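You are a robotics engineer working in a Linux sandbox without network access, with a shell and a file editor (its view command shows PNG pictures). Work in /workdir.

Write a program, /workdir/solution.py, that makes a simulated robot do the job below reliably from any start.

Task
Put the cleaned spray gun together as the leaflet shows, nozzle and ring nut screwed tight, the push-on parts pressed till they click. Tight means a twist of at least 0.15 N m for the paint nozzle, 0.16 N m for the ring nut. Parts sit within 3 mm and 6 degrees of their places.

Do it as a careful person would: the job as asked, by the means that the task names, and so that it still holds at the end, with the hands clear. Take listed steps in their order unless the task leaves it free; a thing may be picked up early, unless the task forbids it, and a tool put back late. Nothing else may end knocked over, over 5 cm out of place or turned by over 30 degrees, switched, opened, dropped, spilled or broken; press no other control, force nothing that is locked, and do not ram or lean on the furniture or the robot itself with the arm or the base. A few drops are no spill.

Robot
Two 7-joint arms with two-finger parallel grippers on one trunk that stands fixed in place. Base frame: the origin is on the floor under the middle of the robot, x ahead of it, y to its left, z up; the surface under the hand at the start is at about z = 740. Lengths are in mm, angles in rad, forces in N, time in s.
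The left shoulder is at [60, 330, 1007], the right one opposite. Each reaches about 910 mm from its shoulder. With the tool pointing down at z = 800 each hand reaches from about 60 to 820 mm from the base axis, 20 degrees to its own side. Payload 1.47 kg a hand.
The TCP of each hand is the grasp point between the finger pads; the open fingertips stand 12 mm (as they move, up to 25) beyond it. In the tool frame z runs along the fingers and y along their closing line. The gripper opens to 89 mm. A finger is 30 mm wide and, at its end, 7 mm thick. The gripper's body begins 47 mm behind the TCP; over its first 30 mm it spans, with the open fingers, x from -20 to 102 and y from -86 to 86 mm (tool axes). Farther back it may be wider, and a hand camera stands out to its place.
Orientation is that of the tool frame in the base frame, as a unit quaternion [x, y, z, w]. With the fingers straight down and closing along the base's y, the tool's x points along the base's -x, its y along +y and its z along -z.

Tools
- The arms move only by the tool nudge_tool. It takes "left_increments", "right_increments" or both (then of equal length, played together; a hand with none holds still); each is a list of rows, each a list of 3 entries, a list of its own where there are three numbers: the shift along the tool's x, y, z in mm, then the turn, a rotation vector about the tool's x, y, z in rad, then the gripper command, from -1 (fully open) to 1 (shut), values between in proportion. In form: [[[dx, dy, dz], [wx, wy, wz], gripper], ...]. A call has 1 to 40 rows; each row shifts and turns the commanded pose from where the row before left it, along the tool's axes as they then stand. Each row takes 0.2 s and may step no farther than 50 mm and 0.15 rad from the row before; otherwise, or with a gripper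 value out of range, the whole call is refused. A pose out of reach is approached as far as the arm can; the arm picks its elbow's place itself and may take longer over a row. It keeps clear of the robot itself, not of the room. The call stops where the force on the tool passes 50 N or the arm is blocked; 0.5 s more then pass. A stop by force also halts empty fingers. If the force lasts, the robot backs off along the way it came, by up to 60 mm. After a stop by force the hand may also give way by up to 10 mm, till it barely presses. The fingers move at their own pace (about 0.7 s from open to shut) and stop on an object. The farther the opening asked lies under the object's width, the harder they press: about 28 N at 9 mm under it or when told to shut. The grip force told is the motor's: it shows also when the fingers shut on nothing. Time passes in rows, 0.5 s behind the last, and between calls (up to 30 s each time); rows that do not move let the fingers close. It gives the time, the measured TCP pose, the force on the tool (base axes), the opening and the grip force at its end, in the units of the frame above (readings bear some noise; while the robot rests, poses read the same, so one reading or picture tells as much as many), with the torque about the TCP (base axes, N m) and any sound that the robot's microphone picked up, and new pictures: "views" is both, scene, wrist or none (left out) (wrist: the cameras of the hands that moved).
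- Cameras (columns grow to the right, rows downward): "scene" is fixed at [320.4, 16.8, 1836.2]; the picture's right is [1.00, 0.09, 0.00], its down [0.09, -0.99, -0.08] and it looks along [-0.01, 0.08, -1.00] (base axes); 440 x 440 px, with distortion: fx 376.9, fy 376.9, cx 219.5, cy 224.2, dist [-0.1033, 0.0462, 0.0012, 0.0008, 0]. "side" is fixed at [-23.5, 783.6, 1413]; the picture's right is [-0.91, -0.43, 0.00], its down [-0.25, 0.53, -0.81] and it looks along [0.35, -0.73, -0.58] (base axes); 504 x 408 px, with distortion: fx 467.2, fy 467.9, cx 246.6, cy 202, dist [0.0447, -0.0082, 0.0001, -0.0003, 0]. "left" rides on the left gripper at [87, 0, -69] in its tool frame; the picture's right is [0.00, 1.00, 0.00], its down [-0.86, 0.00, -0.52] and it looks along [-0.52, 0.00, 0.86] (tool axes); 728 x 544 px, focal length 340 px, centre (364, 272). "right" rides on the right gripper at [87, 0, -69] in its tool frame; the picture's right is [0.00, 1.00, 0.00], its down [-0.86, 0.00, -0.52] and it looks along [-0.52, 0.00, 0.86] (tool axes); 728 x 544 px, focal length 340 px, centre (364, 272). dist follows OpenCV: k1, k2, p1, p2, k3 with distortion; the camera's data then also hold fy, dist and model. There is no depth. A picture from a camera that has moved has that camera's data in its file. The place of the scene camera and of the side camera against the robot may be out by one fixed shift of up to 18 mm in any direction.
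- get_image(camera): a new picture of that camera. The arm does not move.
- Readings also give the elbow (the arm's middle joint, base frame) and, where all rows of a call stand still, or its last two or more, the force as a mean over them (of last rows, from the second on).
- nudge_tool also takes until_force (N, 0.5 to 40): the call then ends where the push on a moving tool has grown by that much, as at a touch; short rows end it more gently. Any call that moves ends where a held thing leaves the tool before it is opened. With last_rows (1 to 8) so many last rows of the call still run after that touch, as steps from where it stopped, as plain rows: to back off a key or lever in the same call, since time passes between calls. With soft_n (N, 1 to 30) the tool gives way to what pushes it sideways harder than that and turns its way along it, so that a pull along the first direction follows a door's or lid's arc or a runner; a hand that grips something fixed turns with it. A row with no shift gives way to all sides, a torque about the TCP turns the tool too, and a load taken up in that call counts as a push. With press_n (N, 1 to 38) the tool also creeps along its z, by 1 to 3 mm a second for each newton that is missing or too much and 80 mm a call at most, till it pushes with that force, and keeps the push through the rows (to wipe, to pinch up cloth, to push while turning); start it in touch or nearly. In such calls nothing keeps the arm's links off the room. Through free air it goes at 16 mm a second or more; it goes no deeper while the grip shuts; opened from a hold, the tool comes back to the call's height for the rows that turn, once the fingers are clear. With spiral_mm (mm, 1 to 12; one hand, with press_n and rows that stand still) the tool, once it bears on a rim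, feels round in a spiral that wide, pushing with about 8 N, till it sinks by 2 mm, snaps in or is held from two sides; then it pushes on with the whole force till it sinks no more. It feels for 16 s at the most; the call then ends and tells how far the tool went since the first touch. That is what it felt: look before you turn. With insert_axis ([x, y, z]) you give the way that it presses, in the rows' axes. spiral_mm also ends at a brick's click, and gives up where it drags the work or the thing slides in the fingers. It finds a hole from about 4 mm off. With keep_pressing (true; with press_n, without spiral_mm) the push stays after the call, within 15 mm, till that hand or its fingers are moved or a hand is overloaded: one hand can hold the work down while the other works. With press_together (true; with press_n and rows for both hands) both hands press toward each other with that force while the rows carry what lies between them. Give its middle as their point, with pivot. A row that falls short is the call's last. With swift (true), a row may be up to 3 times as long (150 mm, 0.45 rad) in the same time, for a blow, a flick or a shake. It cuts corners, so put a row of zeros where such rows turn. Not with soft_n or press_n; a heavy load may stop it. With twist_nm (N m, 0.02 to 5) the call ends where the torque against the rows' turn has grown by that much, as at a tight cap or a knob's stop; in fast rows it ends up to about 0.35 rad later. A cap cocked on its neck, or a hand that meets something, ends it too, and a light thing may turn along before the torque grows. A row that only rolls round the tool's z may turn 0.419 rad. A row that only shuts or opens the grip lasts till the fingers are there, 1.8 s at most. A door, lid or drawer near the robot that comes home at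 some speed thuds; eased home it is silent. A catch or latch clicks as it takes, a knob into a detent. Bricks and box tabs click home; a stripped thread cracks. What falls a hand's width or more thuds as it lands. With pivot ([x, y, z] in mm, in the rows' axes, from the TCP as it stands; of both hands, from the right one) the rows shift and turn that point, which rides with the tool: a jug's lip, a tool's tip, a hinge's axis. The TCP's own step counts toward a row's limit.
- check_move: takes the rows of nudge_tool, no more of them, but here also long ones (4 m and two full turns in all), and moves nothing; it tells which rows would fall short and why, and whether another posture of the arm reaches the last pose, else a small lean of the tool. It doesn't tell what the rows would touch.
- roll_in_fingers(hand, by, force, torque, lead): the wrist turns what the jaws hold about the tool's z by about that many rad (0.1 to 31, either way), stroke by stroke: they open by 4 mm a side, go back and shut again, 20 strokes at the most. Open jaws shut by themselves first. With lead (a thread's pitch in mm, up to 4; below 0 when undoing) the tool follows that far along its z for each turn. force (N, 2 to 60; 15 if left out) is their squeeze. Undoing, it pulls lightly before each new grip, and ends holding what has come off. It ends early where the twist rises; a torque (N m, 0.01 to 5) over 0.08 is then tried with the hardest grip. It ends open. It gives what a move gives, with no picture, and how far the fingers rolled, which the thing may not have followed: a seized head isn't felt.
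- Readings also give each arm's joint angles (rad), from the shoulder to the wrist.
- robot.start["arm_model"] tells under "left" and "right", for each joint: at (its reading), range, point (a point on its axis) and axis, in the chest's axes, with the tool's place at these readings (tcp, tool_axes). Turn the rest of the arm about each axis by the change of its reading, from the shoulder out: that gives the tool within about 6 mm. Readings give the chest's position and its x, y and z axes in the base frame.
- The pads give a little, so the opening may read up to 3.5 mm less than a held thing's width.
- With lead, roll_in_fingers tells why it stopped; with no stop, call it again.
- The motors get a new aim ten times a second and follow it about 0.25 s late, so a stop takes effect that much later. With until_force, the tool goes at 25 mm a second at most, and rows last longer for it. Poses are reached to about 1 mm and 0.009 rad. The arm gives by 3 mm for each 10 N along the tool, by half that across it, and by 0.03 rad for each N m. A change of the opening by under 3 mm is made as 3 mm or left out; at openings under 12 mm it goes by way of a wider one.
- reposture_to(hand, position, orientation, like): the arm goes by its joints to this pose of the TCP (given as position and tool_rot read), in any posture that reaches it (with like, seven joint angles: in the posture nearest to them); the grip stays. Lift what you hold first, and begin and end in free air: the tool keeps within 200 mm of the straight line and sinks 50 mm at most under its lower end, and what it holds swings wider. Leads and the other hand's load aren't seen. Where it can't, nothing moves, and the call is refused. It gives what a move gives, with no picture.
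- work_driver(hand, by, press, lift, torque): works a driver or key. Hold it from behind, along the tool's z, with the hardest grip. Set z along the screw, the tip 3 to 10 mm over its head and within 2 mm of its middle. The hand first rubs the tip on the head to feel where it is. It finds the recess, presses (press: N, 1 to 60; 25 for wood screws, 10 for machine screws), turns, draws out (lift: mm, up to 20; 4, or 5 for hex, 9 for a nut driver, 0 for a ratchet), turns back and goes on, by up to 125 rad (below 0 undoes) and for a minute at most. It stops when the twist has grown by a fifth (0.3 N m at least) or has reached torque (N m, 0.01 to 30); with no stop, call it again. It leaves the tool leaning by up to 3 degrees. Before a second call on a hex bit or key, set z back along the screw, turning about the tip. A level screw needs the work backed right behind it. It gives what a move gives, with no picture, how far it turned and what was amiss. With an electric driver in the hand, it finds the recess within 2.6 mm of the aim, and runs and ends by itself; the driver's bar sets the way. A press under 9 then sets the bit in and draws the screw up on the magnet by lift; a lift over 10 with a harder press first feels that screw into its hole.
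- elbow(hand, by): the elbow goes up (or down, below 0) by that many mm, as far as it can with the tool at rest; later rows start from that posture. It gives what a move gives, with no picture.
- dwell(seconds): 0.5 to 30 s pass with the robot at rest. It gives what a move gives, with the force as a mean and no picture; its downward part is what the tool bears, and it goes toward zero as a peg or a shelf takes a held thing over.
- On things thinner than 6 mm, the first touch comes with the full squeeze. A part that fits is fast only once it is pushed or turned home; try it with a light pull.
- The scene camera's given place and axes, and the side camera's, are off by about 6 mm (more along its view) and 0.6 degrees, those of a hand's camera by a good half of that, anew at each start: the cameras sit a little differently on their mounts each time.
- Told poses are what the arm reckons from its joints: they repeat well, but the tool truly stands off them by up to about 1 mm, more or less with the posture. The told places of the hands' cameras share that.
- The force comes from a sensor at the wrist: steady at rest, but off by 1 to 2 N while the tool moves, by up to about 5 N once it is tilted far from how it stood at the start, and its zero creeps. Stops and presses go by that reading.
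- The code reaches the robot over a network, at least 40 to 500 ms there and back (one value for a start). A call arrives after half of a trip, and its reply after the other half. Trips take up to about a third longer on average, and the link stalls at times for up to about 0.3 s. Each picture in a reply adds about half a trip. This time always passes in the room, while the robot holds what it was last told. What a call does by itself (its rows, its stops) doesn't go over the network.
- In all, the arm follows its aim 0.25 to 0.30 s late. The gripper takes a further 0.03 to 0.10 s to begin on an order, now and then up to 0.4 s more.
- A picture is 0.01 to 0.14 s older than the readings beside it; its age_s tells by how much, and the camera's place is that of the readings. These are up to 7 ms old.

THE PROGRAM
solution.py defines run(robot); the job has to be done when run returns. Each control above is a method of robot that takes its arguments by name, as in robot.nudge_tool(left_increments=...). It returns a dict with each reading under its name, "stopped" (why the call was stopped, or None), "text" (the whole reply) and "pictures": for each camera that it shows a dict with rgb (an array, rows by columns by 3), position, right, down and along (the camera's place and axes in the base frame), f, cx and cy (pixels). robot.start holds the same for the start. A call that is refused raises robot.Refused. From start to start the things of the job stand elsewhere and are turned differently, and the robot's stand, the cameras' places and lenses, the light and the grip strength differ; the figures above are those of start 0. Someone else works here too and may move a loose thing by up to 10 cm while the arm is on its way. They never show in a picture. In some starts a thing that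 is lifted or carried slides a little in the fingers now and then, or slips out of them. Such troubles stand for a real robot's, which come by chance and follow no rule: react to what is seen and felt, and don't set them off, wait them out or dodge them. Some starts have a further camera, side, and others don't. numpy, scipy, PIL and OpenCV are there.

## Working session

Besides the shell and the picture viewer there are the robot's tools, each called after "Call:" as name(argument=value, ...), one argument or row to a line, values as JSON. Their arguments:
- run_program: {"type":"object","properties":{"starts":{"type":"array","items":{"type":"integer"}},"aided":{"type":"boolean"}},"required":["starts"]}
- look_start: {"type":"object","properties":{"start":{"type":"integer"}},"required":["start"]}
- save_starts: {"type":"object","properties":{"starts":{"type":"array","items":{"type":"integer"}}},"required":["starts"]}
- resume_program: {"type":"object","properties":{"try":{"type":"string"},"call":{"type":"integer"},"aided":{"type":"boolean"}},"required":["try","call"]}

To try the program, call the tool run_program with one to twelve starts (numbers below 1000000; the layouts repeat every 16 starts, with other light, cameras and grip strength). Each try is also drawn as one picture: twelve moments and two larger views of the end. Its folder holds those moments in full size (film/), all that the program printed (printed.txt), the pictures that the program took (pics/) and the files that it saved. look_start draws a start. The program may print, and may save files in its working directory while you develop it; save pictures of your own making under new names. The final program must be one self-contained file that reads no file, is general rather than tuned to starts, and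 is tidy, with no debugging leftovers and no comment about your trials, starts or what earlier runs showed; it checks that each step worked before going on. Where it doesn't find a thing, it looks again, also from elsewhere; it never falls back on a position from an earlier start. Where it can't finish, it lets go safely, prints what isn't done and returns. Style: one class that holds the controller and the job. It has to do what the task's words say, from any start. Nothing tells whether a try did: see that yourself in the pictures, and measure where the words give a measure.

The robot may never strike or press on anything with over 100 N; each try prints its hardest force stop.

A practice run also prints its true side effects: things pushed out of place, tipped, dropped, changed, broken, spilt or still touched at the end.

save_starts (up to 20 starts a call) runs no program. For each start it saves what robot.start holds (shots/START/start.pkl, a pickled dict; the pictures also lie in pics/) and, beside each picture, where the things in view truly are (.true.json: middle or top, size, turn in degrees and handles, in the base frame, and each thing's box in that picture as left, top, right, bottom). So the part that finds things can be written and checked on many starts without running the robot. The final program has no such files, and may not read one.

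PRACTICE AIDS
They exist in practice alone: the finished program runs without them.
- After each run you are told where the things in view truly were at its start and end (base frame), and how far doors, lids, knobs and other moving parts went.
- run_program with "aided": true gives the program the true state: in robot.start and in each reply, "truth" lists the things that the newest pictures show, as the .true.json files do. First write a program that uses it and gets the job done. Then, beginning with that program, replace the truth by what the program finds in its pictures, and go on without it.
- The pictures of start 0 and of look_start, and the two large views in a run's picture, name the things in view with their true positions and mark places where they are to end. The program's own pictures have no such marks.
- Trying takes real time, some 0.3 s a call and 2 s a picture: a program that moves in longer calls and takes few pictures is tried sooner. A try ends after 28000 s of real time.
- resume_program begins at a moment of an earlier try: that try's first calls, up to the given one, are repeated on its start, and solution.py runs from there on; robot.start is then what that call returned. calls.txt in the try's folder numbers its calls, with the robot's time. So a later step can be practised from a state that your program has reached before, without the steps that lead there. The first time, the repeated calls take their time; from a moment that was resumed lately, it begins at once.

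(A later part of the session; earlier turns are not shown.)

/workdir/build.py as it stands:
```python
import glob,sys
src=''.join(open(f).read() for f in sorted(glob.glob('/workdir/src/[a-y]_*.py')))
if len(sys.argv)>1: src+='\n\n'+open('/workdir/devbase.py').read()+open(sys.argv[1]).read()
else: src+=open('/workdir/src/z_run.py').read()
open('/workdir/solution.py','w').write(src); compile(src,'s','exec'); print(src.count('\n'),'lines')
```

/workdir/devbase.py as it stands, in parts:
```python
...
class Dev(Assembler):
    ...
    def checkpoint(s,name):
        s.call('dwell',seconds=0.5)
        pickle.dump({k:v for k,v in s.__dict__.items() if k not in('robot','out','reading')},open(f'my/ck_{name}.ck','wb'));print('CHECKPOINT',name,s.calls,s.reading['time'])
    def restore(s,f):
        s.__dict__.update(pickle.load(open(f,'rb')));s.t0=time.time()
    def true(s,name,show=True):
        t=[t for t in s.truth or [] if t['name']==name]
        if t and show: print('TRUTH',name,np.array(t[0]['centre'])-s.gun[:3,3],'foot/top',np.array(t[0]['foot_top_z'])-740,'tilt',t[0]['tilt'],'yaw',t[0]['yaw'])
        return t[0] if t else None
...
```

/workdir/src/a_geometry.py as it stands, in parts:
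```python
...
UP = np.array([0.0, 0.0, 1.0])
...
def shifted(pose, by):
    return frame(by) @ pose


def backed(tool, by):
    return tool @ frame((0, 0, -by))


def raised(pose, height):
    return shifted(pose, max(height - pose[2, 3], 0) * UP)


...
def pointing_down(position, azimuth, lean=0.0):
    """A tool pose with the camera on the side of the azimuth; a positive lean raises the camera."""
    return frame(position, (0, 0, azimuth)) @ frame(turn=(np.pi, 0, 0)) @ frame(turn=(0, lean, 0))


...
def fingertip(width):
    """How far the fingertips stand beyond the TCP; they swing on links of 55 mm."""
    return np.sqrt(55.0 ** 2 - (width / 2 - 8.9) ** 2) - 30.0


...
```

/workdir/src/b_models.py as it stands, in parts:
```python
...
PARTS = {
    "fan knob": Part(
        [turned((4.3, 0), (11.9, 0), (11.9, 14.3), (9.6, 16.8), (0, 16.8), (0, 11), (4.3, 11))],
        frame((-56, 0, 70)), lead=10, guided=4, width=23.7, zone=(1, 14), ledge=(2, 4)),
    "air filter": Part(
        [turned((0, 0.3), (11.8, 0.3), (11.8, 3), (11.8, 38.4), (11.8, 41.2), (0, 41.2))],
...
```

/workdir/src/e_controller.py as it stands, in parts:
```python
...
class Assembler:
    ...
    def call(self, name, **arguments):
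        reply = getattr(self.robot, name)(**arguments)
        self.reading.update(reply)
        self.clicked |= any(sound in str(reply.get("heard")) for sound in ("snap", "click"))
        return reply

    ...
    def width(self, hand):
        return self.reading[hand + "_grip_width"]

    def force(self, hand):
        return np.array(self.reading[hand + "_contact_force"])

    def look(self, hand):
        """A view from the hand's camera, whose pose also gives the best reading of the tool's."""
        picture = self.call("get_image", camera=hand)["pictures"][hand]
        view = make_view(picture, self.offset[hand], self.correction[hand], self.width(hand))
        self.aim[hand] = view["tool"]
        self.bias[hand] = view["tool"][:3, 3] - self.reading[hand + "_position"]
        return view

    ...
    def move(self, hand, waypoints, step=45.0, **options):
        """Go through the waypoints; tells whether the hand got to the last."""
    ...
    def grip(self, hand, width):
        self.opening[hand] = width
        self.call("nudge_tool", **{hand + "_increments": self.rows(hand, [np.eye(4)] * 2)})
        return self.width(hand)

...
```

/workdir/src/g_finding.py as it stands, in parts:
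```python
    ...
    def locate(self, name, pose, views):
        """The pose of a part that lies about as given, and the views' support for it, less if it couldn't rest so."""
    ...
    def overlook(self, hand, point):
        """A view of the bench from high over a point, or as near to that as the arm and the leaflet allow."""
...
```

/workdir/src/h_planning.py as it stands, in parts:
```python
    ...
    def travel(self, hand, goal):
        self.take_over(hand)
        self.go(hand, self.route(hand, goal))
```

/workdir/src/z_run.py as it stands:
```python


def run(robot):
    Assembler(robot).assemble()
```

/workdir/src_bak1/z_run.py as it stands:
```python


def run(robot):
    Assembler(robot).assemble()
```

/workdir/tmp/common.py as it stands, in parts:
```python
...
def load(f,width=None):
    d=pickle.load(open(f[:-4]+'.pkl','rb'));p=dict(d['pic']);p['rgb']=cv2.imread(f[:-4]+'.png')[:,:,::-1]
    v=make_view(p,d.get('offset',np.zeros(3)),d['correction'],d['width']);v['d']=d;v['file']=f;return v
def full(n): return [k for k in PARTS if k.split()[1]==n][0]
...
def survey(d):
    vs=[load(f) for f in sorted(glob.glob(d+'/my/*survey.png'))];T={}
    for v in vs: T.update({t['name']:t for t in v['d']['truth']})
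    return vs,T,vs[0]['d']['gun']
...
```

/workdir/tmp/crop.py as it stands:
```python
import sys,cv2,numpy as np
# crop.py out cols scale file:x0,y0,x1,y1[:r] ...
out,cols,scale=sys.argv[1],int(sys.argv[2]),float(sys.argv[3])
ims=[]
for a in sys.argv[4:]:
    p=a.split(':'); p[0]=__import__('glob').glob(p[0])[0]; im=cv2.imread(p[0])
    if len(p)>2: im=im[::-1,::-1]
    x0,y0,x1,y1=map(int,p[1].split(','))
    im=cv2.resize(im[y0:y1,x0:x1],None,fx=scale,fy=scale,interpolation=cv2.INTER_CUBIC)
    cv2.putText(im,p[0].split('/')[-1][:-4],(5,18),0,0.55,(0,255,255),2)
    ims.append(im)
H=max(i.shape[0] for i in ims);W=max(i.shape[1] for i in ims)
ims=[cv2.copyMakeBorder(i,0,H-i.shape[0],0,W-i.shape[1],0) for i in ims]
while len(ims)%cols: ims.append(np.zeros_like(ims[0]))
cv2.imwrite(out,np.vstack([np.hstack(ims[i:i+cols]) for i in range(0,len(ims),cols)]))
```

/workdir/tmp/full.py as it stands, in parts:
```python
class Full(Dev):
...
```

```bash
cd /workdir && cat > tmp/g4.py <<'E'
exec(open('/workdir/tmp/full.py').read())
def run(robot):
    j=Full(robot)
    try:
        j.restore('/workdir/runs/027_start3/my/ck_seal.ck');j.reading=dict(robot.start);j.verbose=False
        n='nozzle seal';h='left';P=PARTS[n]
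        def T(tag):
            j.look(h);t=j.true(n,False);print('   ',tag,'w',j.width(h),j.reading[h+'_grasp_force'],j.force(h),np.array(t['centre'])-j.gun[:3,3],t['tilt'],t['size'],t['foot_top_z']);return t
        pose=j.loose[n];views=[j.overlook(h,pose[:3,3])];j.grip(h,38)
        tool=pointing_down(pose[:3,3]+(fingertip(30)-1)*UP,0)
        j.travel(h,backed(tool,25));views.append(j.look(h));pose=j.locate(n,pose,views)[0]
        tool=pointing_down(pose[:3,3]+(fingertip(30)-1)*UP,0)
        j.move(h,[tool],4);j.checkpoint('sealpre')
        for off in (0,0.8):
          for w in (31,30.3,29.6,29,28,27,25.5):
            goal=shifted(tool,(0,off,0));j.move(h,[goal],4);j.look(h);j.move(h,[goal],4)
            print('w',w,'off',j.tool(h)[:3,3]-tool[:3,3]);j.grip(h,w);T('shut')
            j.move(h,[shifted(goal,12*UP)],1.5);t=T('up  ')
            if t['centre'][2]>762:
                j.move(h,[shifted(goal,3.5*UP)],2)
            j.grip(h,38);t=T('open')
            if t['tilt']>3 or t['centre'][2]>758:
                j.move(h,[goal],2);j.grip(h,32);j.grip(h,38);t=T('fix')
                if t['tilt']>3: return
    except Exception: traceback.print_exc(file=sys.stdout)
E
python3 build.py tmp/g4.py
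```

```text
1704 lines
```

Call:
resume_program(
  try="027_start3",
  call=334,
  aided=true,
)

```text
start 3: the program ran to its end; ended at 521 s after 49 calls; force stops 0; side effects: none; picture: runs/028_start3/film.png
truly, at the start (base frame, mm): valve spring middle [473.0, 211.0, 764.0], turned 81.0 degrees; valve stem middle [476.0, 99.0, 772.0], turned 140.0 degrees; nozzle seal middle [325.0, 240.0, 757.0], turned -90.0 degrees; air baffle middle [362.0, 13.0, 746.0], turned -118.0 degrees; air cap middle [646.0, 278.0, 761.0], turned 146.0 degrees; air filter middle [561.0, 201.0, 767.0], turned 96.0 degrees; paint nozzle middle [514.0, 323.0, 754.0], turned 43.0 degrees; ring nut middle [420.0, 153.0, 760.0], turned -85.0 degrees; filter cover middle [331.0, 357.0, 750.0], turned 12.0 degrees; fan knob middle [534.0, -13.0, 748.0], turned 62.0 degrees; cup gasket middle [523.0, -317.0, 775.0], turned -180.0 degrees; suction tube middle [414.0, -310.0, 763.0], turned 0.0 degrees; tube strainer middle [331.0, -314.0, 764.0], turned 180.0 degrees; flow cup middle [510.0, 460.0, 781.0], turned -90.0 degrees; paint sieve middle [410.0, 460.0, 762.0], turned -90.0 degrees; bubble level middle [330.0, 460.0, 759.0], turned -90.0 degrees
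truly, at the end (base frame, mm): valve stem middle [475.0, -40.0, 882.0], turned 155.0 degrees; nozzle seal middle [324.0, 245.0, 757.0], turned -82.0 degrees; air baffle middle [362.0, 13.0, 746.0], turned -118.0 degrees; air cap middle [646.0, 278.0, 761.0], turned 146.0 degrees; paint nozzle middle [514.0, 323.0, 754.0], turned 43.0 degrees; ring nut middle [420.0, 153.0, 760.0], turned -85.0 degrees; filter cover middle [475.0, 20.0, 827.0], turned -48.0 degrees; fan knob middle [419.0, -40.0, 819.0], turned -162.0 degrees; cup gasket middle [523.0, -317.0, 775.0], turned -180.0 degrees; suction tube middle [414.0, -310.0, 763.0], turned 0.0 degrees; tube strainer middle [331.0, -314.0, 764.0], turned 180.0 degrees; paint sieve middle [410.0, 460.0, 762.0], turned -90.0 degrees; flow cup middle [510.0, 460.0, 781.0], turned -90.0 degrees; stopwatch middle [330.0, 605.0, 749.0], turned -102.0 degrees
```

```bash
cd /workdir && ./lg 028 130 | grep -v -e '^move .* True' -e watch
```

```text
CHECKPOINT sealpre 342 486.1
w 31 off [ 0.08  0.19 -0.65]
    shut w 31.5 0.6 [-1.1 -0.2  0.2] [-148.37  280.12   17.12] 3 [32.0, 30.0, 4.0] [755.0, 760.0]
    up   w 31.5 0.8 [-1.  -0.1 -0.1] [-148.37  280.12   30.12] 3 [32.0, 30.0, 4.0] [768.0, 774.0]
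    open w 37.5 0.1 [-0.9 -0.2  0.1] [-148.37  281.12   16.12] 0 [32.0, 30.0, 4.0] [755.0, 759.0]
w 30.3 off [-0.63  0.48  0.02]
    shut w 31.5 3.4 [-0.4 -0.6  0.1] [-148.37  281.12   17.12] 4 [32.0, 30.0, 4.0] [755.0, 761.0]
   >> nudge_tool stopped in row 5 (left hand): the held thing left the tool
move left False [323.28 240.05 791.56] [ 0.46 -0.29 -5.11] [-0.9 -0.1 -0.3]  stopped in row 5 (left hand): the held thing left the
    up   w 30.5 0.5 [-0.9 -0.1 -0.3] [-148.37  281.12   16.12] 0 [32.0, 30.0, 4.0] [755.0, 759.0]
    open w 38.5 0.1 [-1.  -0.1 -0.2] [-148.37  281.12   16.12] 0 [32.0, 30.0, 4.0] [755.0, 759.0]
w 29.6 off [-0.06 -0.28 -0.32]
    shut w 31.5 5.0 [-1.1 -0.3  0. ] [-148.37  280.12   17.12] 4 [32.0, 30.0, 4.0] [755.0, 761.0]
   >> nudge_tool stopped in row 5 (left hand): the held thing left the tool
move left False [323.28 240.05 791.56] [ 0.84 -0.52 -5.52] [-0.9 -0.1  0. ]  stopped in row 5 (left hand): the held thing left the
    up   w 29.5 0.1 [-0.9 -0.1  0. ] [-148.37  281.12   16.12] 0 [32.0, 30.0, 4.0] [755.0, 759.0]
    open w 38.5 0.0 [-0.7 -0.2 -0.2] [-148.37  281.12   16.12] 0 [32.0, 30.0, 4.0] [755.0, 759.0]
w 29 off [0.23 0.61 0.2 ]
    shut w 31.5 5.0 [-0.2 -1.2 -0.1] [-148.37  281.12   17.12] 2 [32.0, 30.0, 4.0] [755.0, 761.0]
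   >> nudge_tool stopped in row 5 (left hand): the held thing left the tool
move left False [323.28 240.05 791.56] [-0.04  0.45 -5.99] [-0.8 -0.3 -0.1]  stopped in row 5 (left hand): the held thing left the
    up   w 29.5 0.5 [-0.8 -0.3 -0.1] [-149.37  285.12   16.12] 19 [32.0, 30.0, 4.0] [750.0, 765.0]
    open w 38.5 0.2 [-0.7 -0.1  0.2] [-149.37  285.12   16.12] 20 [32.0, 30.0, 4.0] [750.0, 765.0]
    fix w 38.5 0.0 [-0.8 -0.8 -0.1] [-149.37  285.12   16.12] 20 [32.0, 30.0, 4.0] [750.0, 765.0]
```

```bash
cd /workdir && cat > tmp/g5.py <<'E'
exec(open('/workdir/tmp/full.py').read())
def run(robot):
    j=Full(robot)
    try:
        j.restore('/workdir/runs/028_start3/my/ck_sealpre.ck');j.reading=dict(robot.start);j.verbose=False
        n='nozzle seal';h='left';P=PARTS[n]
        def T(tag):
            j.look(h,'_'+tag.strip());t=j.true(n,False);print('   ',tag,'w',j.width(h),j.reading[h+'_grasp_force'],j.force(h),np.array(t['centre'])-j.tool(h)[:3,3],t['tilt'],t['yaw'],t['foot_top_z']);return t
        tool=j.aim[h]
        j.grip(h,31);T('shut');j.move(h,[shifted(tool,6*UP)],1.5);T('up')
        for w in (28,25,22,19,16,13,0,13,16,19,22,25,28,31,34):
            j.grip(h,w);t=T('w%d'%w)
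            j.call('dwell',seconds=2);print('        later',j.width(h),j.reading[h+'_grasp_force'])
            if t['centre'][2]<758.5: break
    except Exception: traceback.print_exc(file=sys.stdout)
E
python3 build.py tmp/g5.py
```

```text
1694 lines
```

Call:
resume_program(
  try="028_start3",
  call=342,
  aided=true,
)

```text
start 3: the program ran to its end; ended at 494 s after 7 calls; force stops 0; side effects: none; picture: runs/029_start3/film.png
truly, at the start (base frame, mm): valve spring middle [473.0, 211.0, 764.0], turned 81.0 degrees; valve stem middle [476.0, 99.0, 772.0], turned 140.0 degrees; nozzle seal middle [325.0, 240.0, 757.0], turned -90.0 degrees; air baffle middle [362.0, 13.0, 746.0], turned -118.0 degrees; air cap middle [646.0, 278.0, 761.0], turned 146.0 degrees; air filter middle [561.0, 201.0, 767.0], turned 96.0 degrees; paint nozzle middle [514.0, 323.0, 754.0], turned 43.0 degrees; ring nut middle [420.0, 153.0, 760.0], turned -85.0 degrees; filter cover middle [331.0, 357.0, 750.0], turned 12.0 degrees; fan knob middle [534.0, -13.0, 748.0], turned 62.0 degrees; cup gasket middle [523.0, -317.0, 775.0], turned -180.0 degrees; suction tube middle [414.0, -310.0, 763.0], turned 0.0 degrees; tube strainer middle [331.0, -314.0, 764.0], turned 180.0 degrees; flow cup middle [510.0, 460.0, 781.0], turned -90.0 degrees; paint sieve middle [410.0, 460.0, 762.0], turned -90.0 degrees; bubble level middle [330.0, 460.0, 759.0], turned -90.0 degrees
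truly, at the end (base frame, mm): valve stem middle [475.0, -40.0, 882.0], turned 155.0 degrees; nozzle seal middle [325.0, 240.0, 757.0], turned -90.0 degrees; air baffle middle [362.0, 13.0, 746.0], turned -118.0 degrees; air cap middle [646.0, 278.0, 761.0], turned 146.0 degrees; paint nozzle middle [514.0, 323.0, 754.0], turned 43.0 degrees; ring nut middle [420.0, 153.0, 760.0], turned -85.0 degrees; filter cover middle [475.0, 20.0, 827.0], turned -48.0 degrees; fan knob middle [419.0, -40.0, 819.0], turned -162.0 degrees; cup gasket middle [523.0, -317.0, 775.0], turned -180.0 degrees; suction tube middle [414.0, -310.0, 763.0], turned 0.0 degrees; tube strainer middle [331.0, -314.0, 764.0], turned 180.0 degrees; paint sieve middle [410.0, 460.0, 762.0], turned -90.0 degrees; flow cup middle [510.0, 460.0, 781.0], turned -90.0 degrees; stopwatch middle [330.0, 605.0, 749.0], turned -102.0 degrees
```

```bash
cd /workdir && ./lg 029 130 | grep -v -e '^move .* True' -e watch; python3 - <<'E'
import glob,pickle
for d in sorted(glob.glob('/workdir/runs/02[12]_start*')):
    T={}
    for f in glob.glob(d+'/my/*survey.pkl'): T.update({t['name']:t for t in pickle.load(open(f,'rb'))['truth']})
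    print(d[-2:],[(T[n]['yaw'],T[n]['size']) for n in('nozzle seal','cup gasket')],end='; ')
E
```

```text
    shut w 31.5 0.2 [-0.7 -0.2 -0.1] [  1.25   0.41 -21.72] 1 -90.0 [755.0, 760.0]
    up w 31.5 0.4 [-1.  -0.4  0. ] [  0.74   0.04 -22.69] 1 -90.0 [761.0, 766.0]
    w28 w 27.5 0.0 [-0.9 -0.3  0. ] [  1.64   0.04 -28.79] 0 -90.0 [755.0, 759.0]
        later 27.5 0.0
16 [(-90.0, [32.0, 30.0, 4.0]), (-180.0, [58.0, 58.0, 5.0])]; 17 [(-90.0, [32.0, 30.0, 4.0]), (180.0, [58.0, 58.0, 5.0])]; 18 [(-90.0, [32.0, 30.0, 4.0]), (-180.0, [58.0, 58.0, 5.0])]; 19 [(-90.0, [32.0, 30.0, 4.0]), (-180.0, [58.0, 58.0, 5.0])]; 20 [(-90.0, [32.0, 30.0, 4.0]), (-180.0, [58.0, 58.0, 5.0])]; 21 [(-90.0, [32.0, 30.0, 4.0]), (180.0, [58.0, 58.0, 5.0])]; 22 [(-90.0, [32.0, 30.0, 4.0]), (-180.0, [58.0, 58.0, 5.0])]; 23 [(-90.0, [32.0, 30.0, 4.0]), (-180.0, [58.0, 58.0, 5.0])]; 24 [(-90.0, [32.0, 30.0, 4.0]), (-180.0, [58.0, 58.0, 5.0])]; 25 [(-90.0, [32.0, 30.0, 4.0]), (180.0, [58.0, 58.0, 5.0])]; 26 [(-90.0, [32.0, 30.0, 4.0]), (-180.0, [58.0, 58.0, 5.0])]; 27 [(-90.0, [32.0, 30.0, 4.0]), (-180.0, [58.0, 58.0, 5.0])]; 28 [(-90.0, [32.0, 30.0, 4.0]), (-180.0, [58.0, 58.0, 5.0])]; 29 [(-90.0, [32.0, 30.0, 4.0]), (-180.0, [58.0, 58.0, 5.0])]; 30 [(-90.0, [32.0, 30.0, 4.0]), (180.0, [58.0, 58.0, 5.0])]; 31 [(-90.0, [32.0, 30.0, 4.0]), (-180.0, [58.0, 58.0, 5.0])]; 
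```

```bash
cd /workdir && cat > tmp/g5.py <<'E'
exec(open('/workdir/tmp/full.py').read())
def run(robot):
    j=Full(robot)
    try:
        j.restore('/workdir/runs/028_start3/my/ck_sealpre.ck');j.reading=dict(robot.start);j.verbose=False
        n='nozzle seal';h='left';P=PARTS[n]
        def T(tag):
            j.look(h,'_'+tag.strip());t=j.true(n,False);print('   ',tag,'w',j.width(h),j.reading[h+'_grasp_force'],j.force(h),np.array(t['centre'])-j.tool(h)[:3,3],t['tilt'],t['yaw'],t['foot_top_z']);return t
        tool=j.aim[h]
        for target in (0,13,18,22,25):
            print('TARGET',target)
            j.grip(h,31);j.move(h,[shifted(tool,5.5*UP)],1.5);t=T('up')
            for w in [target]+[w for w in (13,16.1,19.2,22.3,25.4,28.5,31.6) if w>target+2]:
                j.grip(h,w);t=T('w%d'%w)
                if t['foot_top_z'][1]<760.5: break
            j.grip(h,38);j.move(h,[tool],2);t=T('down')
            if t['tilt']>5: break
    except Exception: traceback.print_exc(file=sys.stdout)
E
python3 build.py tmp/g5.py
```

```text
1697 lines
```

Call:
resume_program(
  try="028_start3",
  call=342,
  aided=true,
)

```text
start 3: the program ran to its end; ended at 514 s after 32 calls; force stops 0; side effects: none; picture: runs/030_start3/film.png
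truly, at the start (base frame, mm): valve spring middle [473.0, 211.0, 764.0], turned 81.0 degrees; valve stem middle [476.0, 99.0, 772.0], turned 140.0 degrees; nozzle seal middle [325.0, 240.0, 757.0], turned -90.0 degrees; air baffle middle [362.0, 13.0, 746.0], turned -118.0 degrees; air cap middle [646.0, 278.0, 761.0], turned 146.0 degrees; air filter middle [561.0, 201.0, 767.0], turned 96.0 degrees; paint nozzle middle [514.0, 323.0, 754.0], turned 43.0 degrees; ring nut middle [420.0, 153.0, 760.0], turned -85.0 degrees; filter cover middle [331.0, 357.0, 750.0], turned 12.0 degrees; fan knob middle [534.0, -13.0, 748.0], turned 62.0 degrees; cup gasket middle [523.0, -317.0, 775.0], turned -180.0 degrees; suction tube middle [414.0, -310.0, 763.0], turned 0.0 degrees; tube strainer middle [331.0, -314.0, 764.0], turned 180.0 degrees; flow cup middle [510.0, 460.0, 781.0], turned -90.0 degrees; paint sieve middle [410.0, 460.0, 762.0], turned -90.0 degrees; bubble level middle [330.0, 460.0, 759.0], turned -90.0 degrees
truly, at the end (base frame, mm): valve stem middle [475.0, -40.0, 882.0], turned 155.0 degrees; nozzle seal middle [326.0, 247.0, 756.0], turned -87.0 degrees; air baffle middle [362.0, 13.0, 746.0], turned -118.0 degrees; air cap middle [646.0, 278.0, 761.0], turned 146.0 degrees; paint nozzle middle [514.0, 323.0, 754.0], turned 43.0 degrees; ring nut middle [420.0, 153.0, 760.0], turned -85.0 degrees; filter cover middle [475.0, 20.0, 827.0], turned -48.0 degrees; fan knob middle [419.0, -40.0, 819.0], turned -162.0 degrees; cup gasket middle [523.0, -317.0, 775.0], turned -180.0 degrees; suction tube middle [414.0, -310.0, 763.0], turned 0.0 degrees; tube strainer middle [331.0, -314.0, 764.0], turned 180.0 degrees; paint sieve middle [410.0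, 460.0, 762.0], turned -90.0 degrees; flow cup middle [510.0, 460.0, 781.0], turned -90.0 degrees; stopwatch middle [330.0, 605.0, 749.0], turned -102.0 degrees
```

```bash
cd /workdir && ./lg 030 130 | grep -v -e '^move .* True' -e watch
```

```text
TARGET 0
    up w 31.5 0.3 [-1.  -0.4 -0.4] [  1.54  -0.12 -21.91] 1 -90.0 [761.0, 765.0]
    w0 w 0.0 22.3 [-1.1 -0.2 -0.6] [  1.36   0.82 -28.33] 0 -89.0 [755.0, 759.0]
    down w 38.0 0.0 [-0.9 -0.4 -0.3] [  1.93  -0.39 -22.63] 0 -89.0 [755.0, 759.0]
TARGET 13
    up w 30.8 0.1 [-1.  -0.3 -0.2] [  1.36   0.59 -28.49] 0 -89.0 [755.0, 759.0]
    w13 w 12.8 0.0 [-1.1 -0.2  0. ] [  1.39   0.6  -28.42] 0 -89.0 [755.0, 759.0]
    down w 38.0 0.1 [-0.8 -0.1 -0.2] [  1.88   1.68 -22.51] 0 -89.0 [755.0, 759.0]
TARGET 18
    up w 31.2 0.9 [-1.1 -0.2  0.1] [  1.73   0.54 -19.96] 13 -87.0 [760.0, 771.0]
    w18 w 18.5 0.0 [-1.1 -0.1  0.1] [  2.75   6.53 -28.88] 34 -87.0 [745.0, 768.0]
    w22 w 22.5 0.0 [-1.1 -0.4  0.1] [  2.64   6.53 -28.97] 34 -87.0 [745.0, 768.0]
    w25 w 25.2 0.1 [-0.8 -0.3 -0.1] [  2.64   6.53 -28.97] 34 -87.0 [745.0, 768.0]
    w28 w 28.5 0.0 [-0.8 -0.2  0.2] [  2.64   6.53 -28.97] 34 -87.0 [745.0, 768.0]
    w31 w 31.2 0.0 [-1.  -0.1  0.1] [  2.64   6.53 -28.97] 34 -87.0 [745.0, 768.0]
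    down w 38.5 0.0 [-0.7 -0.1  0.1] [  2.78   6.61 -23.31] 34 -87.0 [745.0, 768.0]
```

```bash
cd /workdir && ./lg 023 100 | awk '/===== nozzle seal/{p=1} p&&n++<90{print}' | grep -e 'grip left 29' ; cat > tmp/g6.py <<'E'
exec(open('/workdir/tmp/full.py').read())
def run(robot):
    j=Full(robot)
    try:
        j.restore('/workdir/runs/028_start3/my/ck_sealpre.ck');j.reading=dict(robot.start);j.verbose=False
        n='nozzle seal';h='left';P=PARTS[n]
        def T(tag):
            j.look(h,'_'+tag.strip());t=j.true(n,False);print('   ',tag,'w',j.width(h),j.reading[h+'_grasp_force'],np.array(t['centre'])-j.tool(h)[:3,3],t['tilt'],t['yaw'],t['foot_top_z']);return t
        tool=j.aim[h]
        j.grip(h,31);j.move(h,[shifted(tool,8*UP)],1.5);t=T('up')
        j.move(h,[shifted(tool,(45,0,8))],4);j.move(h,[shifted(tool,(45,0,-12))],1,until_force=2);T('set');j.grip(h,38)
        base=shifted(j.aim[h],1.0*UP);j.move(h,[base]);t=T('open');j.checkpoint('mat')
        for w in (31,28,25,22,19,16,13,0,13,16.1,19.2,22.3,25.4,28.5,31.6,38): j.grip(h,w);T('curve%d'%w)
        for w in (28.5,27,25,22):
            t=T('before');p=np.array(t['centre'])-(1.6,0.1,0);p[2]=base[2,3];b=pointing_down(p,0);j.move(h,[b])
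            j.grip(h,w);T('shut%d'%w);j.move(h,[shifted(b,5*UP)],1.5);t=T('up')
            for step in (5,15,30):
                if t['foot_top_z'][0]<747.5: break
                j.move(h,[shifted(b,(0,-60,5)),shifted(b,5*UP)],step);t=T('shaken%d'%step)
            j.move(h,[shifted(b,1*UP)],1.5);j.grip(h,38);j.move(h,[shifted(b,10*UP)])
    except Exception: traceback.print_exc(file=sys.stdout)
E
python3 build.py tmp/g6.py
```

```text
grip left 29.3 30.5 2.0 [-0.4 -0.6 -0.1]
grip left 29.3 30.0 1.3 [-0.7 -0.3  0. ]
1700 lines
```

Call:
resume_program(
  try="028_start3",
  call=342,
  aided=true,
)

```text
start 3: the program ran to its end; ended at 557 s after 78 calls; force stops 0; side effects: none; picture: runs/031_start3/film.png
truly, at the start (base frame, mm): valve spring middle [473.0, 211.0, 764.0], turned 81.0 degrees; valve stem middle [476.0, 99.0, 772.0], turned 140.0 degrees; nozzle seal middle [325.0, 240.0, 757.0], turned -90.0 degrees; air baffle middle [362.0, 13.0, 746.0], turned -118.0 degrees; air cap middle [646.0, 278.0, 761.0], turned 146.0 degrees; air filter middle [561.0, 201.0, 767.0], turned 96.0 degrees; paint nozzle middle [514.0, 323.0, 754.0], turned 43.0 degrees; ring nut middle [420.0, 153.0, 760.0], turned -85.0 degrees; filter cover middle [331.0, 357.0, 750.0], turned 12.0 degrees; fan knob middle [534.0, -13.0, 748.0], turned 62.0 degrees; cup gasket middle [523.0, -317.0, 775.0], turned -180.0 degrees; suction tube middle [414.0, -310.0, 763.0], turned 0.0 degrees; tube strainer middle [331.0, -314.0, 764.0], turned 180.0 degrees; flow cup middle [510.0, 460.0, 781.0], turned -90.0 degrees; paint sieve middle [410.0, 460.0, 762.0], turned -90.0 degrees; bubble level middle [330.0, 460.0, 759.0], turned -90.0 degrees
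truly, at the end (base frame, mm): valve stem middle [475.0, -40.0, 882.0], turned 155.0 degrees; nozzle seal middle [370.0, 241.0, 748.0], turned -92.0 degrees; air baffle middle [362.0, 13.0, 746.0], turned -118.0 degrees; air cap middle [646.0, 278.0, 761.0], turned 146.0 degrees; paint nozzle middle [514.0, 323.0, 754.0], turned 43.0 degrees; ring nut middle [420.0, 153.0, 760.0], turned -85.0 degrees; filter cover middle [475.0, 20.0, 827.0], turned -48.0 degrees; fan knob middle [419.0, -40.0, 819.0], turned -162.0 degrees; cup gasket middle [523.0, -317.0, 775.0], turned -180.0 degrees; suction tube middle [414.0, -310.0, 763.0], turned 0.0 degrees; tube strainer middle [331.0, -314.0, 764.0], turned 180.0 degrees; paint sieve middle [410.0, 460.0, 762.0], turned -90.0 degrees; flow cup middle [510.0, 460.0, 781.0], turned -90.0 degrees
```

```bash
cd /workdir && ./lg 031 130 | grep -v -e '^move .* True' -e watch
```

```text
    up w 31.5 0.3 [  1.66   0.19 -22.33] 1 -90.0 [763.0, 768.0]
   >> nudge_tool STOP18
move left False [368.28 240.05 767.56] [ 0.06 -0.54  3.48] [-1.3 -0.2  0.5] {'until_force': 2} STOP18 [0.323, -0.037, -0.038, 2.76
    set w 31.5 0.3 [  0.77   1.3  -23.21] 0 -90.0 [746.0, 750.0]
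    open w 37.5 0.1 [  0.85   0.08 -24.19] 0 -90.0 [746.0, 750.0]
CHECKPOINT mat 352 500.7
    curve31 w 30.8 0.4 [  1.96   0.06 -24.3 ] 0 -90.0 [746.0, 750.0]
    curve28 w 28.5 0.4 [  1.97   0.06 -24.31] 0 -90.0 [746.0, 750.0]
    curve25 w 24.8 0.8 [  0.98   0.17 -24.52] 0 -90.0 [746.0, 750.0]
    curve22 w 21.5 1.4 [  1.1    0.17 -24.64] 0 -90.0 [746.0, 750.0]
    curve19 w 19.5 2.1 [  0.99   0.16 -24.23] 0 -90.0 [746.0, 750.0]
    curve16 w 17.2 4.0 [  1.1    0.16 -24.35] 0 -90.0 [746.0, 750.0]
    curve13 w 15.5 8.6 [  1.88   0.17 -24.42] 0 -90.0 [746.0, 750.0]
    curve0 w 14.8 28.1 [  1.98   0.18 -24.42] 0 -90.0 [746.0, 750.0]
    curve13 w 12.8 0.0 [  1.08   1.99 -26.91] 0 -90.0 [746.0, 750.0]
    curve16 w 16.0 0.0 [  1.31   0.84 -27.35] 0 -90.0 [746.0, 750.0]
    curve19 w 18.8 0.1 [  1.31   0.84 -27.35] 0 -90.0 [746.0, 750.0]
    curve22 w 22.0 0.0 [  1.31   0.83 -27.35] 0 -90.0 [746.0, 750.0]
    curve25 w 24.8 0.0 [  1.31   0.83 -27.35] 0 -90.0 [746.0, 750.0]
    curve28 w 28.8 0.0 [  1.31   0.83 -27.35] 0 -90.0 [746.0, 750.0]
    curve31 w 32.0 0.1 [  1.31   0.83 -27.35] 0 -90.0 [746.0, 750.0]
    curve38 w 38.0 0.1 [  1.31   0.84 -27.35] 0 -90.0 [746.0, 750.0]
    before w 38.0 0.1 [  1.31   0.83 -27.35] 0 -90.0 [746.0, 750.0]
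    shut28 w 28.5 1.4 [  2.52   0.17 -23.11] 0 -90.0 [746.0, 750.0]
    up w 28.0 0.0 [  1.49   0.88 -26.8 ] 0 -90.0 [746.0, 750.0]
    before w 38.0 0.0 [  1.11   1.1  -34.2 ] 0 -90.0 [746.0, 750.0]
    shut27 w 27.2 1.0 [  2.04   0.24 -24.34] 0 -91.0 [746.0, 750.0]
    up w 26.8 0.0 [  1.21  -0.12 -29.3 ] 0 -91.0 [746.0, 750.0]
    before w 38.0 0.1 [  1.97   0.2  -33.87] 0 -91.0 [746.0, 750.0]
    shut25 w 25.5 1.1 [  1.76   0.26 -24.67] 0 -91.0 [746.0, 750.0]
    up w 24.8 0.1 [  1.03   0.18 -28.22] 0 -91.0 [746.0, 750.0]
    before w 38.0 0.1 [  2.34   0.42 -34.44] 0 -91.0 [746.0, 750.0]
    shut22 w 22.5 1.7 [  1.02   0.17 -27.22] 0 -91.0 [746.0, 750.0]
    up w 22.0 0.3 [  1.25   0.33 -27.32] 0 -91.0 [746.0, 750.0]
```

```bash
cd /workdir && cat > tmp/g7.py <<'E'
exec(open('/workdir/tmp/full.py').read())
def run(robot):
    j=Full(robot)
    try:
        j.restore('/workdir/runs/028_start3/my/ck_sealpre.ck');j.reading=dict(robot.start);j.verbose=False
        n='nozzle seal';h='left';P=PARTS[n]
        def T(tag):
            j.look(h,'_'+tag.strip());t=j.true(n,False);print('   ',tag,'w',j.width(h),j.reading[h+'_grasp_force'],np.array(t['centre'])-j.tool(h)[:3,3],t['tilt'],t['yaw'],t['foot_top_z']);return t
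        tool=shifted(j.aim[h],-6.5*UP);j.move(h,[tool],2)
        for i in range(4):
            j.grip(h,31);T('shut');j.move(h,[shifted(tool,12*UP)],1.5);t=T('up')
            if t['foot_top_z'][0]>760: break
            j.grip(h,38);j.move(h,[tool],2)
        j.checkpoint('deep')
        for step in (5,15,30,45):
            j.move(h,[shifted(tool,(30,-90,12)),shifted(tool,12*UP)],step);t=T('shaken%d'%step)
        for w in (28,25,22,19,16,13,16.1,19.2,22.3,25.4,28.5):
            j.grip(h,w);t=T('w%d'%w)
            if t['foot_top_z'][0]<757: break
            j.call('dwell',seconds=3);T('later')
    except Exception: traceback.print_exc(file=sys.stdout)
E
python3 build.py tmp/g7.py
```

```text
1700 lines
```

Call:
resume_program(
  try="028_start3",
  call=342,
  aided=true,
)

```text
start 3: the program ran to its end; ended at 514 s after 16 calls; force stops 0; side effects: none; picture: runs/032_start3/film.png
truly, at the start (base frame, mm): valve spring middle [473.0, 211.0, 764.0], turned 81.0 degrees; valve stem middle [476.0, 99.0, 772.0], turned 140.0 degrees; nozzle seal middle [325.0, 240.0, 757.0], turned -90.0 degrees; air baffle middle [362.0, 13.0, 746.0], turned -118.0 degrees; air cap middle [646.0, 278.0, 761.0], turned 146.0 degrees; air filter middle [561.0, 201.0, 767.0], turned 96.0 degrees; paint nozzle middle [514.0, 323.0, 754.0], turned 43.0 degrees; ring nut middle [420.0, 153.0, 760.0], turned -85.0 degrees; filter cover middle [331.0, 357.0, 750.0], turned 12.0 degrees; fan knob middle [534.0, -13.0, 748.0], turned 62.0 degrees; cup gasket middle [523.0, -317.0, 775.0], turned -180.0 degrees; suction tube middle [414.0, -310.0, 763.0], turned 0.0 degrees; tube strainer middle [331.0, -314.0, 764.0], turned 180.0 degrees; flow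 cup middle [510.0, 460.0, 781.0], turned -90.0 degrees; paint sieve middle [410.0, 460.0, 762.0], turned -90.0 degrees; bubble level middle [330.0, 460.0, 759.0], turned -90.0 degrees
truly, at the end (base frame, mm): valve stem middle [475.0, -40.0, 882.0], turned 155.0 degrees; nozzle seal middle [332.0, 215.0, 753.0], turned -93.0 degrees; air baffle middle [362.0, 13.0, 746.0], turned -118.0 degrees; air cap middle [646.0, 278.0, 761.0], turned 146.0 degrees; paint nozzle middle [514.0, 323.0, 754.0], turned 43.0 degrees; ring nut middle [420.0, 153.0, 760.0], turned -85.0 degrees; filter cover middle [475.0, 20.0, 827.0], turned -48.0 degrees; fan knob middle [419.0, -40.0, 819.0], turned -162.0 degrees; cup gasket middle [523.0, -317.0, 775.0], turned -180.0 degrees; suction tube middle [414.0, -310.0, 763.0], turned 0.0 degrees; tube strainer middle [331.0, -314.0, 764.0], turned 180.0 degrees; paint sieve middle [410.0, 460.0, 762.0], turned -90.0 degrees; flow cup middle [510.0, 460.0, 781.0], turned -90.0 degrees; stopwatch middle [330.0, 605.0, 749.0], turned -102.0 degrees
```

```bash
cd /workdir && ./lg 032 130 | grep -v -e '^move .* True' -e watch
```

```text
    shut w 31.5 0.1 [  1.28  -0.04 -16.26] 0 -90.0 [755.0, 759.0]
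    up w 31.5 0.1 [  1.47  -0.03 -18.55] 0 -90.0 [765.0, 769.0]
CHECKPOINT deep 348 492.9
    shaken5 w 30.5 0.0 [  9.67 -25.56 -32.55] 18 -91.0 [745.0, 761.0]
    shaken15 w 31.2 0.1 [ 10.54 -26.14 -31.86] 19 -92.0 [745.0, 761.0]
    shaken30 w 31.2 0.1 [  9.03 -24.85 -32.2 ] 19 -93.0 [745.0, 761.0]
    shaken45 w 30.8 0.1 [  8.32 -25.   -32.08] 19 -93.0 [745.0, 761.0]
    w28 w 28.0 0.0 [  8.2  -24.85 -32.16] 19 -93.0 [745.0, 761.0]
```

```bash
cd /workdir && ./lg 014 260 | sed -n 38,48p; python3 tmp/crop.py tmp/o.png 4 1.45 runs/014_start3/my/054*.png:254,270,474,470 runs/014_start3/my/055*.png:254,270,474,470 $(for w in 28 22 19 16 13 0; do echo "$(ls runs/031_start3/my/*curve$w.png | head -1):254,270,474,470"; done)
```

```text
CHECKPOINT seal 204 278.1
   >> nudge_tool stops so far: 1, the hardest at 50 N | STOP6
move left False [473.53 -37.74 893.18] [-0.51 -0.4  31.95] [-0.6 -0.9  0.4] {'step': 3, 'until_force': 3} STOP6 [-1.52, -0.515, 2.077, 1.778, 0.497, 1.119, -0.384]
  at [-0.42 -0.32 36.33] 4.8
look left my/055_run_seal
TRUTH nozzle seal [  2.32   0.95 133.25] foot/top [122. 145.] tilt 27 yaw -103.0
   >> nudge_tool stops so far: 1, the hardest at 50 N
grip left 41.6 42.0 0.1 [-0.3 -0.8 -0.1]
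   >> nudge_tool stops so far: 1, the hardest at 50 N
move left True [472.07 -37.08 965.3 ] [0.28 0.49 0.32] [-0.4 -0.6 -0.3] {'step': 15}  
look left my/056_after_seal
```

View /workdir/tmp/o.png

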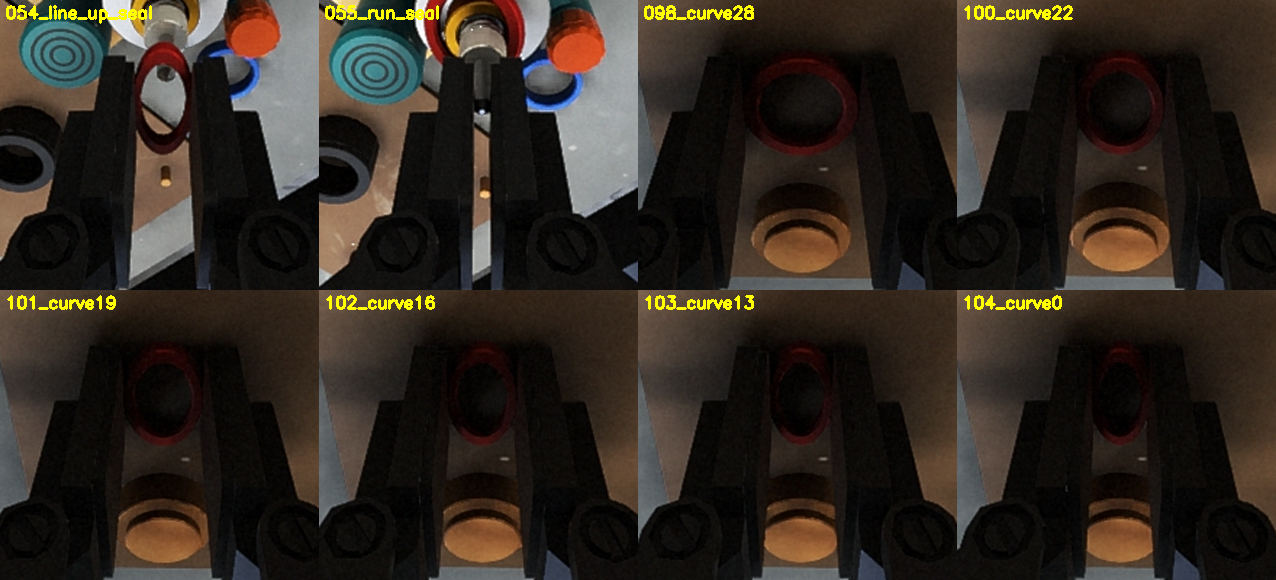

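```bash
cd /workdir && cat > tmp/g8.py <<'E'
exec(open('/workdir/tmp/full.py').read())
def run(robot):
    j=Full(robot)
    try:
        j.restore('/workdir/runs/031_start3/my/ck_mat.ck');j.reading=dict(robot.start);j.verbose=False
        n='nozzle seal';h='left';P=PARTS[n]
        def T(tag):
            j.look(h,'_'+tag.strip());t=j.true(n,False);print('   ',tag,'w',j.width(h),j.reading[h+'_grasp_force'],j.force(h),np.array(t['centre'])-j.tool(h)[:3,3],t['tilt'],t['yaw'],t['foot_top_z']);return t
        b=shifted(j.aim[h],-0.6*UP);j.move(h,[b]);j.grip(h,W);T('shut');j.move(h,[shifted(b,10*UP)],1.5);T('up')
        for step in (15,40):
            j.move(h,[shifted(b,(0,-60,10)),shifted(b,10*UP)],step);t=T('shaken%d'%step)
        off=np.array(t['centre'])-j.tool(h)[:3,3]-(1.65,0.1,-0.9)
        goal=pointing_down(j.gun[:3,3]+(0,0,176)-off,0)
        j.move(h,[raised(j.aim[h],960),raised(goal,960),goal],25);T('there');j.checkpoint('over')
        for z in range(174,148,-2):
            j.move(h,[shifted(goal,(z-176)*UP)],1);t=T('z%d'%z)
            if j.width(h)<10 or t['centre'][2]<880 or j.force(h)[2]>5: break
    except Exception: traceback.print_exc(file=sys.stdout)
W=14
E
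python3 build.py tmp/g8.py
```

```text
1698 lines
```

Call:
resume_program(
  try="031_start3",
  call=352,
  aided=true,
)

```text
start 3: the program ran to its end; ended at 525 s after 22 calls; force stops 0; side effects: none; picture: runs/033_start3/film.png
truly, at the start (base frame, mm): valve spring middle [473.0, 211.0, 764.0], turned 81.0 degrees; valve stem middle [476.0, 99.0, 772.0], turned 140.0 degrees; nozzle seal middle [325.0, 240.0, 757.0], turned -90.0 degrees; air baffle middle [362.0, 13.0, 746.0], turned -118.0 degrees; air cap middle [646.0, 278.0, 761.0], turned 146.0 degrees; air filter middle [561.0, 201.0, 767.0], turned 96.0 degrees; paint nozzle middle [514.0, 323.0, 754.0], turned 43.0 degrees; ring nut middle [420.0, 153.0, 760.0], turned -85.0 degrees; filter cover middle [331.0, 357.0, 750.0], turned 12.0 degrees; fan knob middle [534.0, -13.0, 748.0], turned 62.0 degrees; cup gasket middle [523.0, -317.0, 775.0], turned -180.0 degrees; suction tube middle [414.0, -310.0, 763.0], turned 0.0 degrees; tube strainer middle [331.0, -314.0, 764.0], turned 180.0 degrees; flow cup middle [510.0, 460.0, 781.0], turned -90.0 degrees; paint sieve middle [410.0, 460.0, 762.0], turned -90.0 degrees; bubble level middle [330.0, 460.0, 759.0], turned -90.0 degrees
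truly, at the end (base frame, mm): valve spring middle [474.0, -40.0, 863.0], turned 48.0 degrees; valve stem middle [475.0, -39.0, 882.0], turned 155.0 degrees; nozzle seal middle [475.0, -41.0, 873.0], turned -83.0 degrees; air baffle middle [362.0, 13.0, 746.0], turned -118.0 degrees; air cap middle [646.0, 278.0, 761.0], turned 146.0 degrees; ring nut middle [420.0, 153.0, 760.0], turned -85.0 degrees; filter cover middle [475.0, 20.0, 827.0], turned -48.0 degrees; fan knob middle [419.0, -40.0, 819.0], turned -162.0 degrees; cup gasket middle [523.0, -317.0, 775.0], turned -180.0 degrees; suction tube middle [414.0, -310.0, 763.0], turned 0.0 degrees; tube strainer middle [331.0, -314.0, 764.0], turned 180.0 degrees; leaflet middle [747.0, -39.0, 873.0], turned -84.0 degrees
```

```bash
cd /workdir && ./lg 033 130 | grep -v -e '^move .* True' -e watch
```

```text
    shut w 16.5 6.5 [-1.  -0.4  1.5] [  0.97  -0.   -21.51] 9 -90.0 [746.0, 755.0]
    up w 16.5 6.4 [-1.  -0.2 -0.1] [  1.25   0.98 -21.38] 9 -90.0 [756.0, 765.0]
    shaken15 w 16.5 6.1 [-0.8 -0.2 -0.1] [  1.49   0.74 -21.53] 9 -89.0 [756.0, 765.0]
    shaken40 w 16.5 6.0 [-1.1 -0.4  0.1] [  1.39   0.64 -21.13] 9 -90.0 [755.0, 764.0]
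    there w 16.5 6.4 [-0.8 -0.5  0.3] [  1.64  -0.01 -21.09] 9 -90.0 [911.0, 921.0]
CHECKPOINT over 364 517.3
    z174 w 16.5 5.7 [-0.8 -0.4  0.1] [  1.63   0.12 -21.48] 9 -90.0 [910.0, 919.0]
    z172 w 16.5 6.3 [-0.8 -0.3 -0.1] [  1.42   0.38 -21.32] 9 -90.0 [908.0, 917.0]
    z170 w 16.5 6.5 [-0.8 -0.2 -0.3] [  1.61   0.34 -21.15] 9 -90.0 [905.0, 915.0]
    z168 w 21.2 12.2 [-0.6 -0.5 -0.1] [  0.53   0.8  -23.78] 21 -90.0 [897.0, 914.0]
   >> nudge_tool stopped in row 1 (left hand): the held thing left the tool
move left False [473.63 -40.66 927.11] [ 0.04 -0.04  1.97] [-0.6 -0.2 -0.3]  stopped in row 1 (left hand): the held thing left the
    z166 w 13.5 0.1 [-0.6 -0.2 -0.3] [  1.51  -0.18 -55.96] 23 -83.0 [863.0, 882.0]
```

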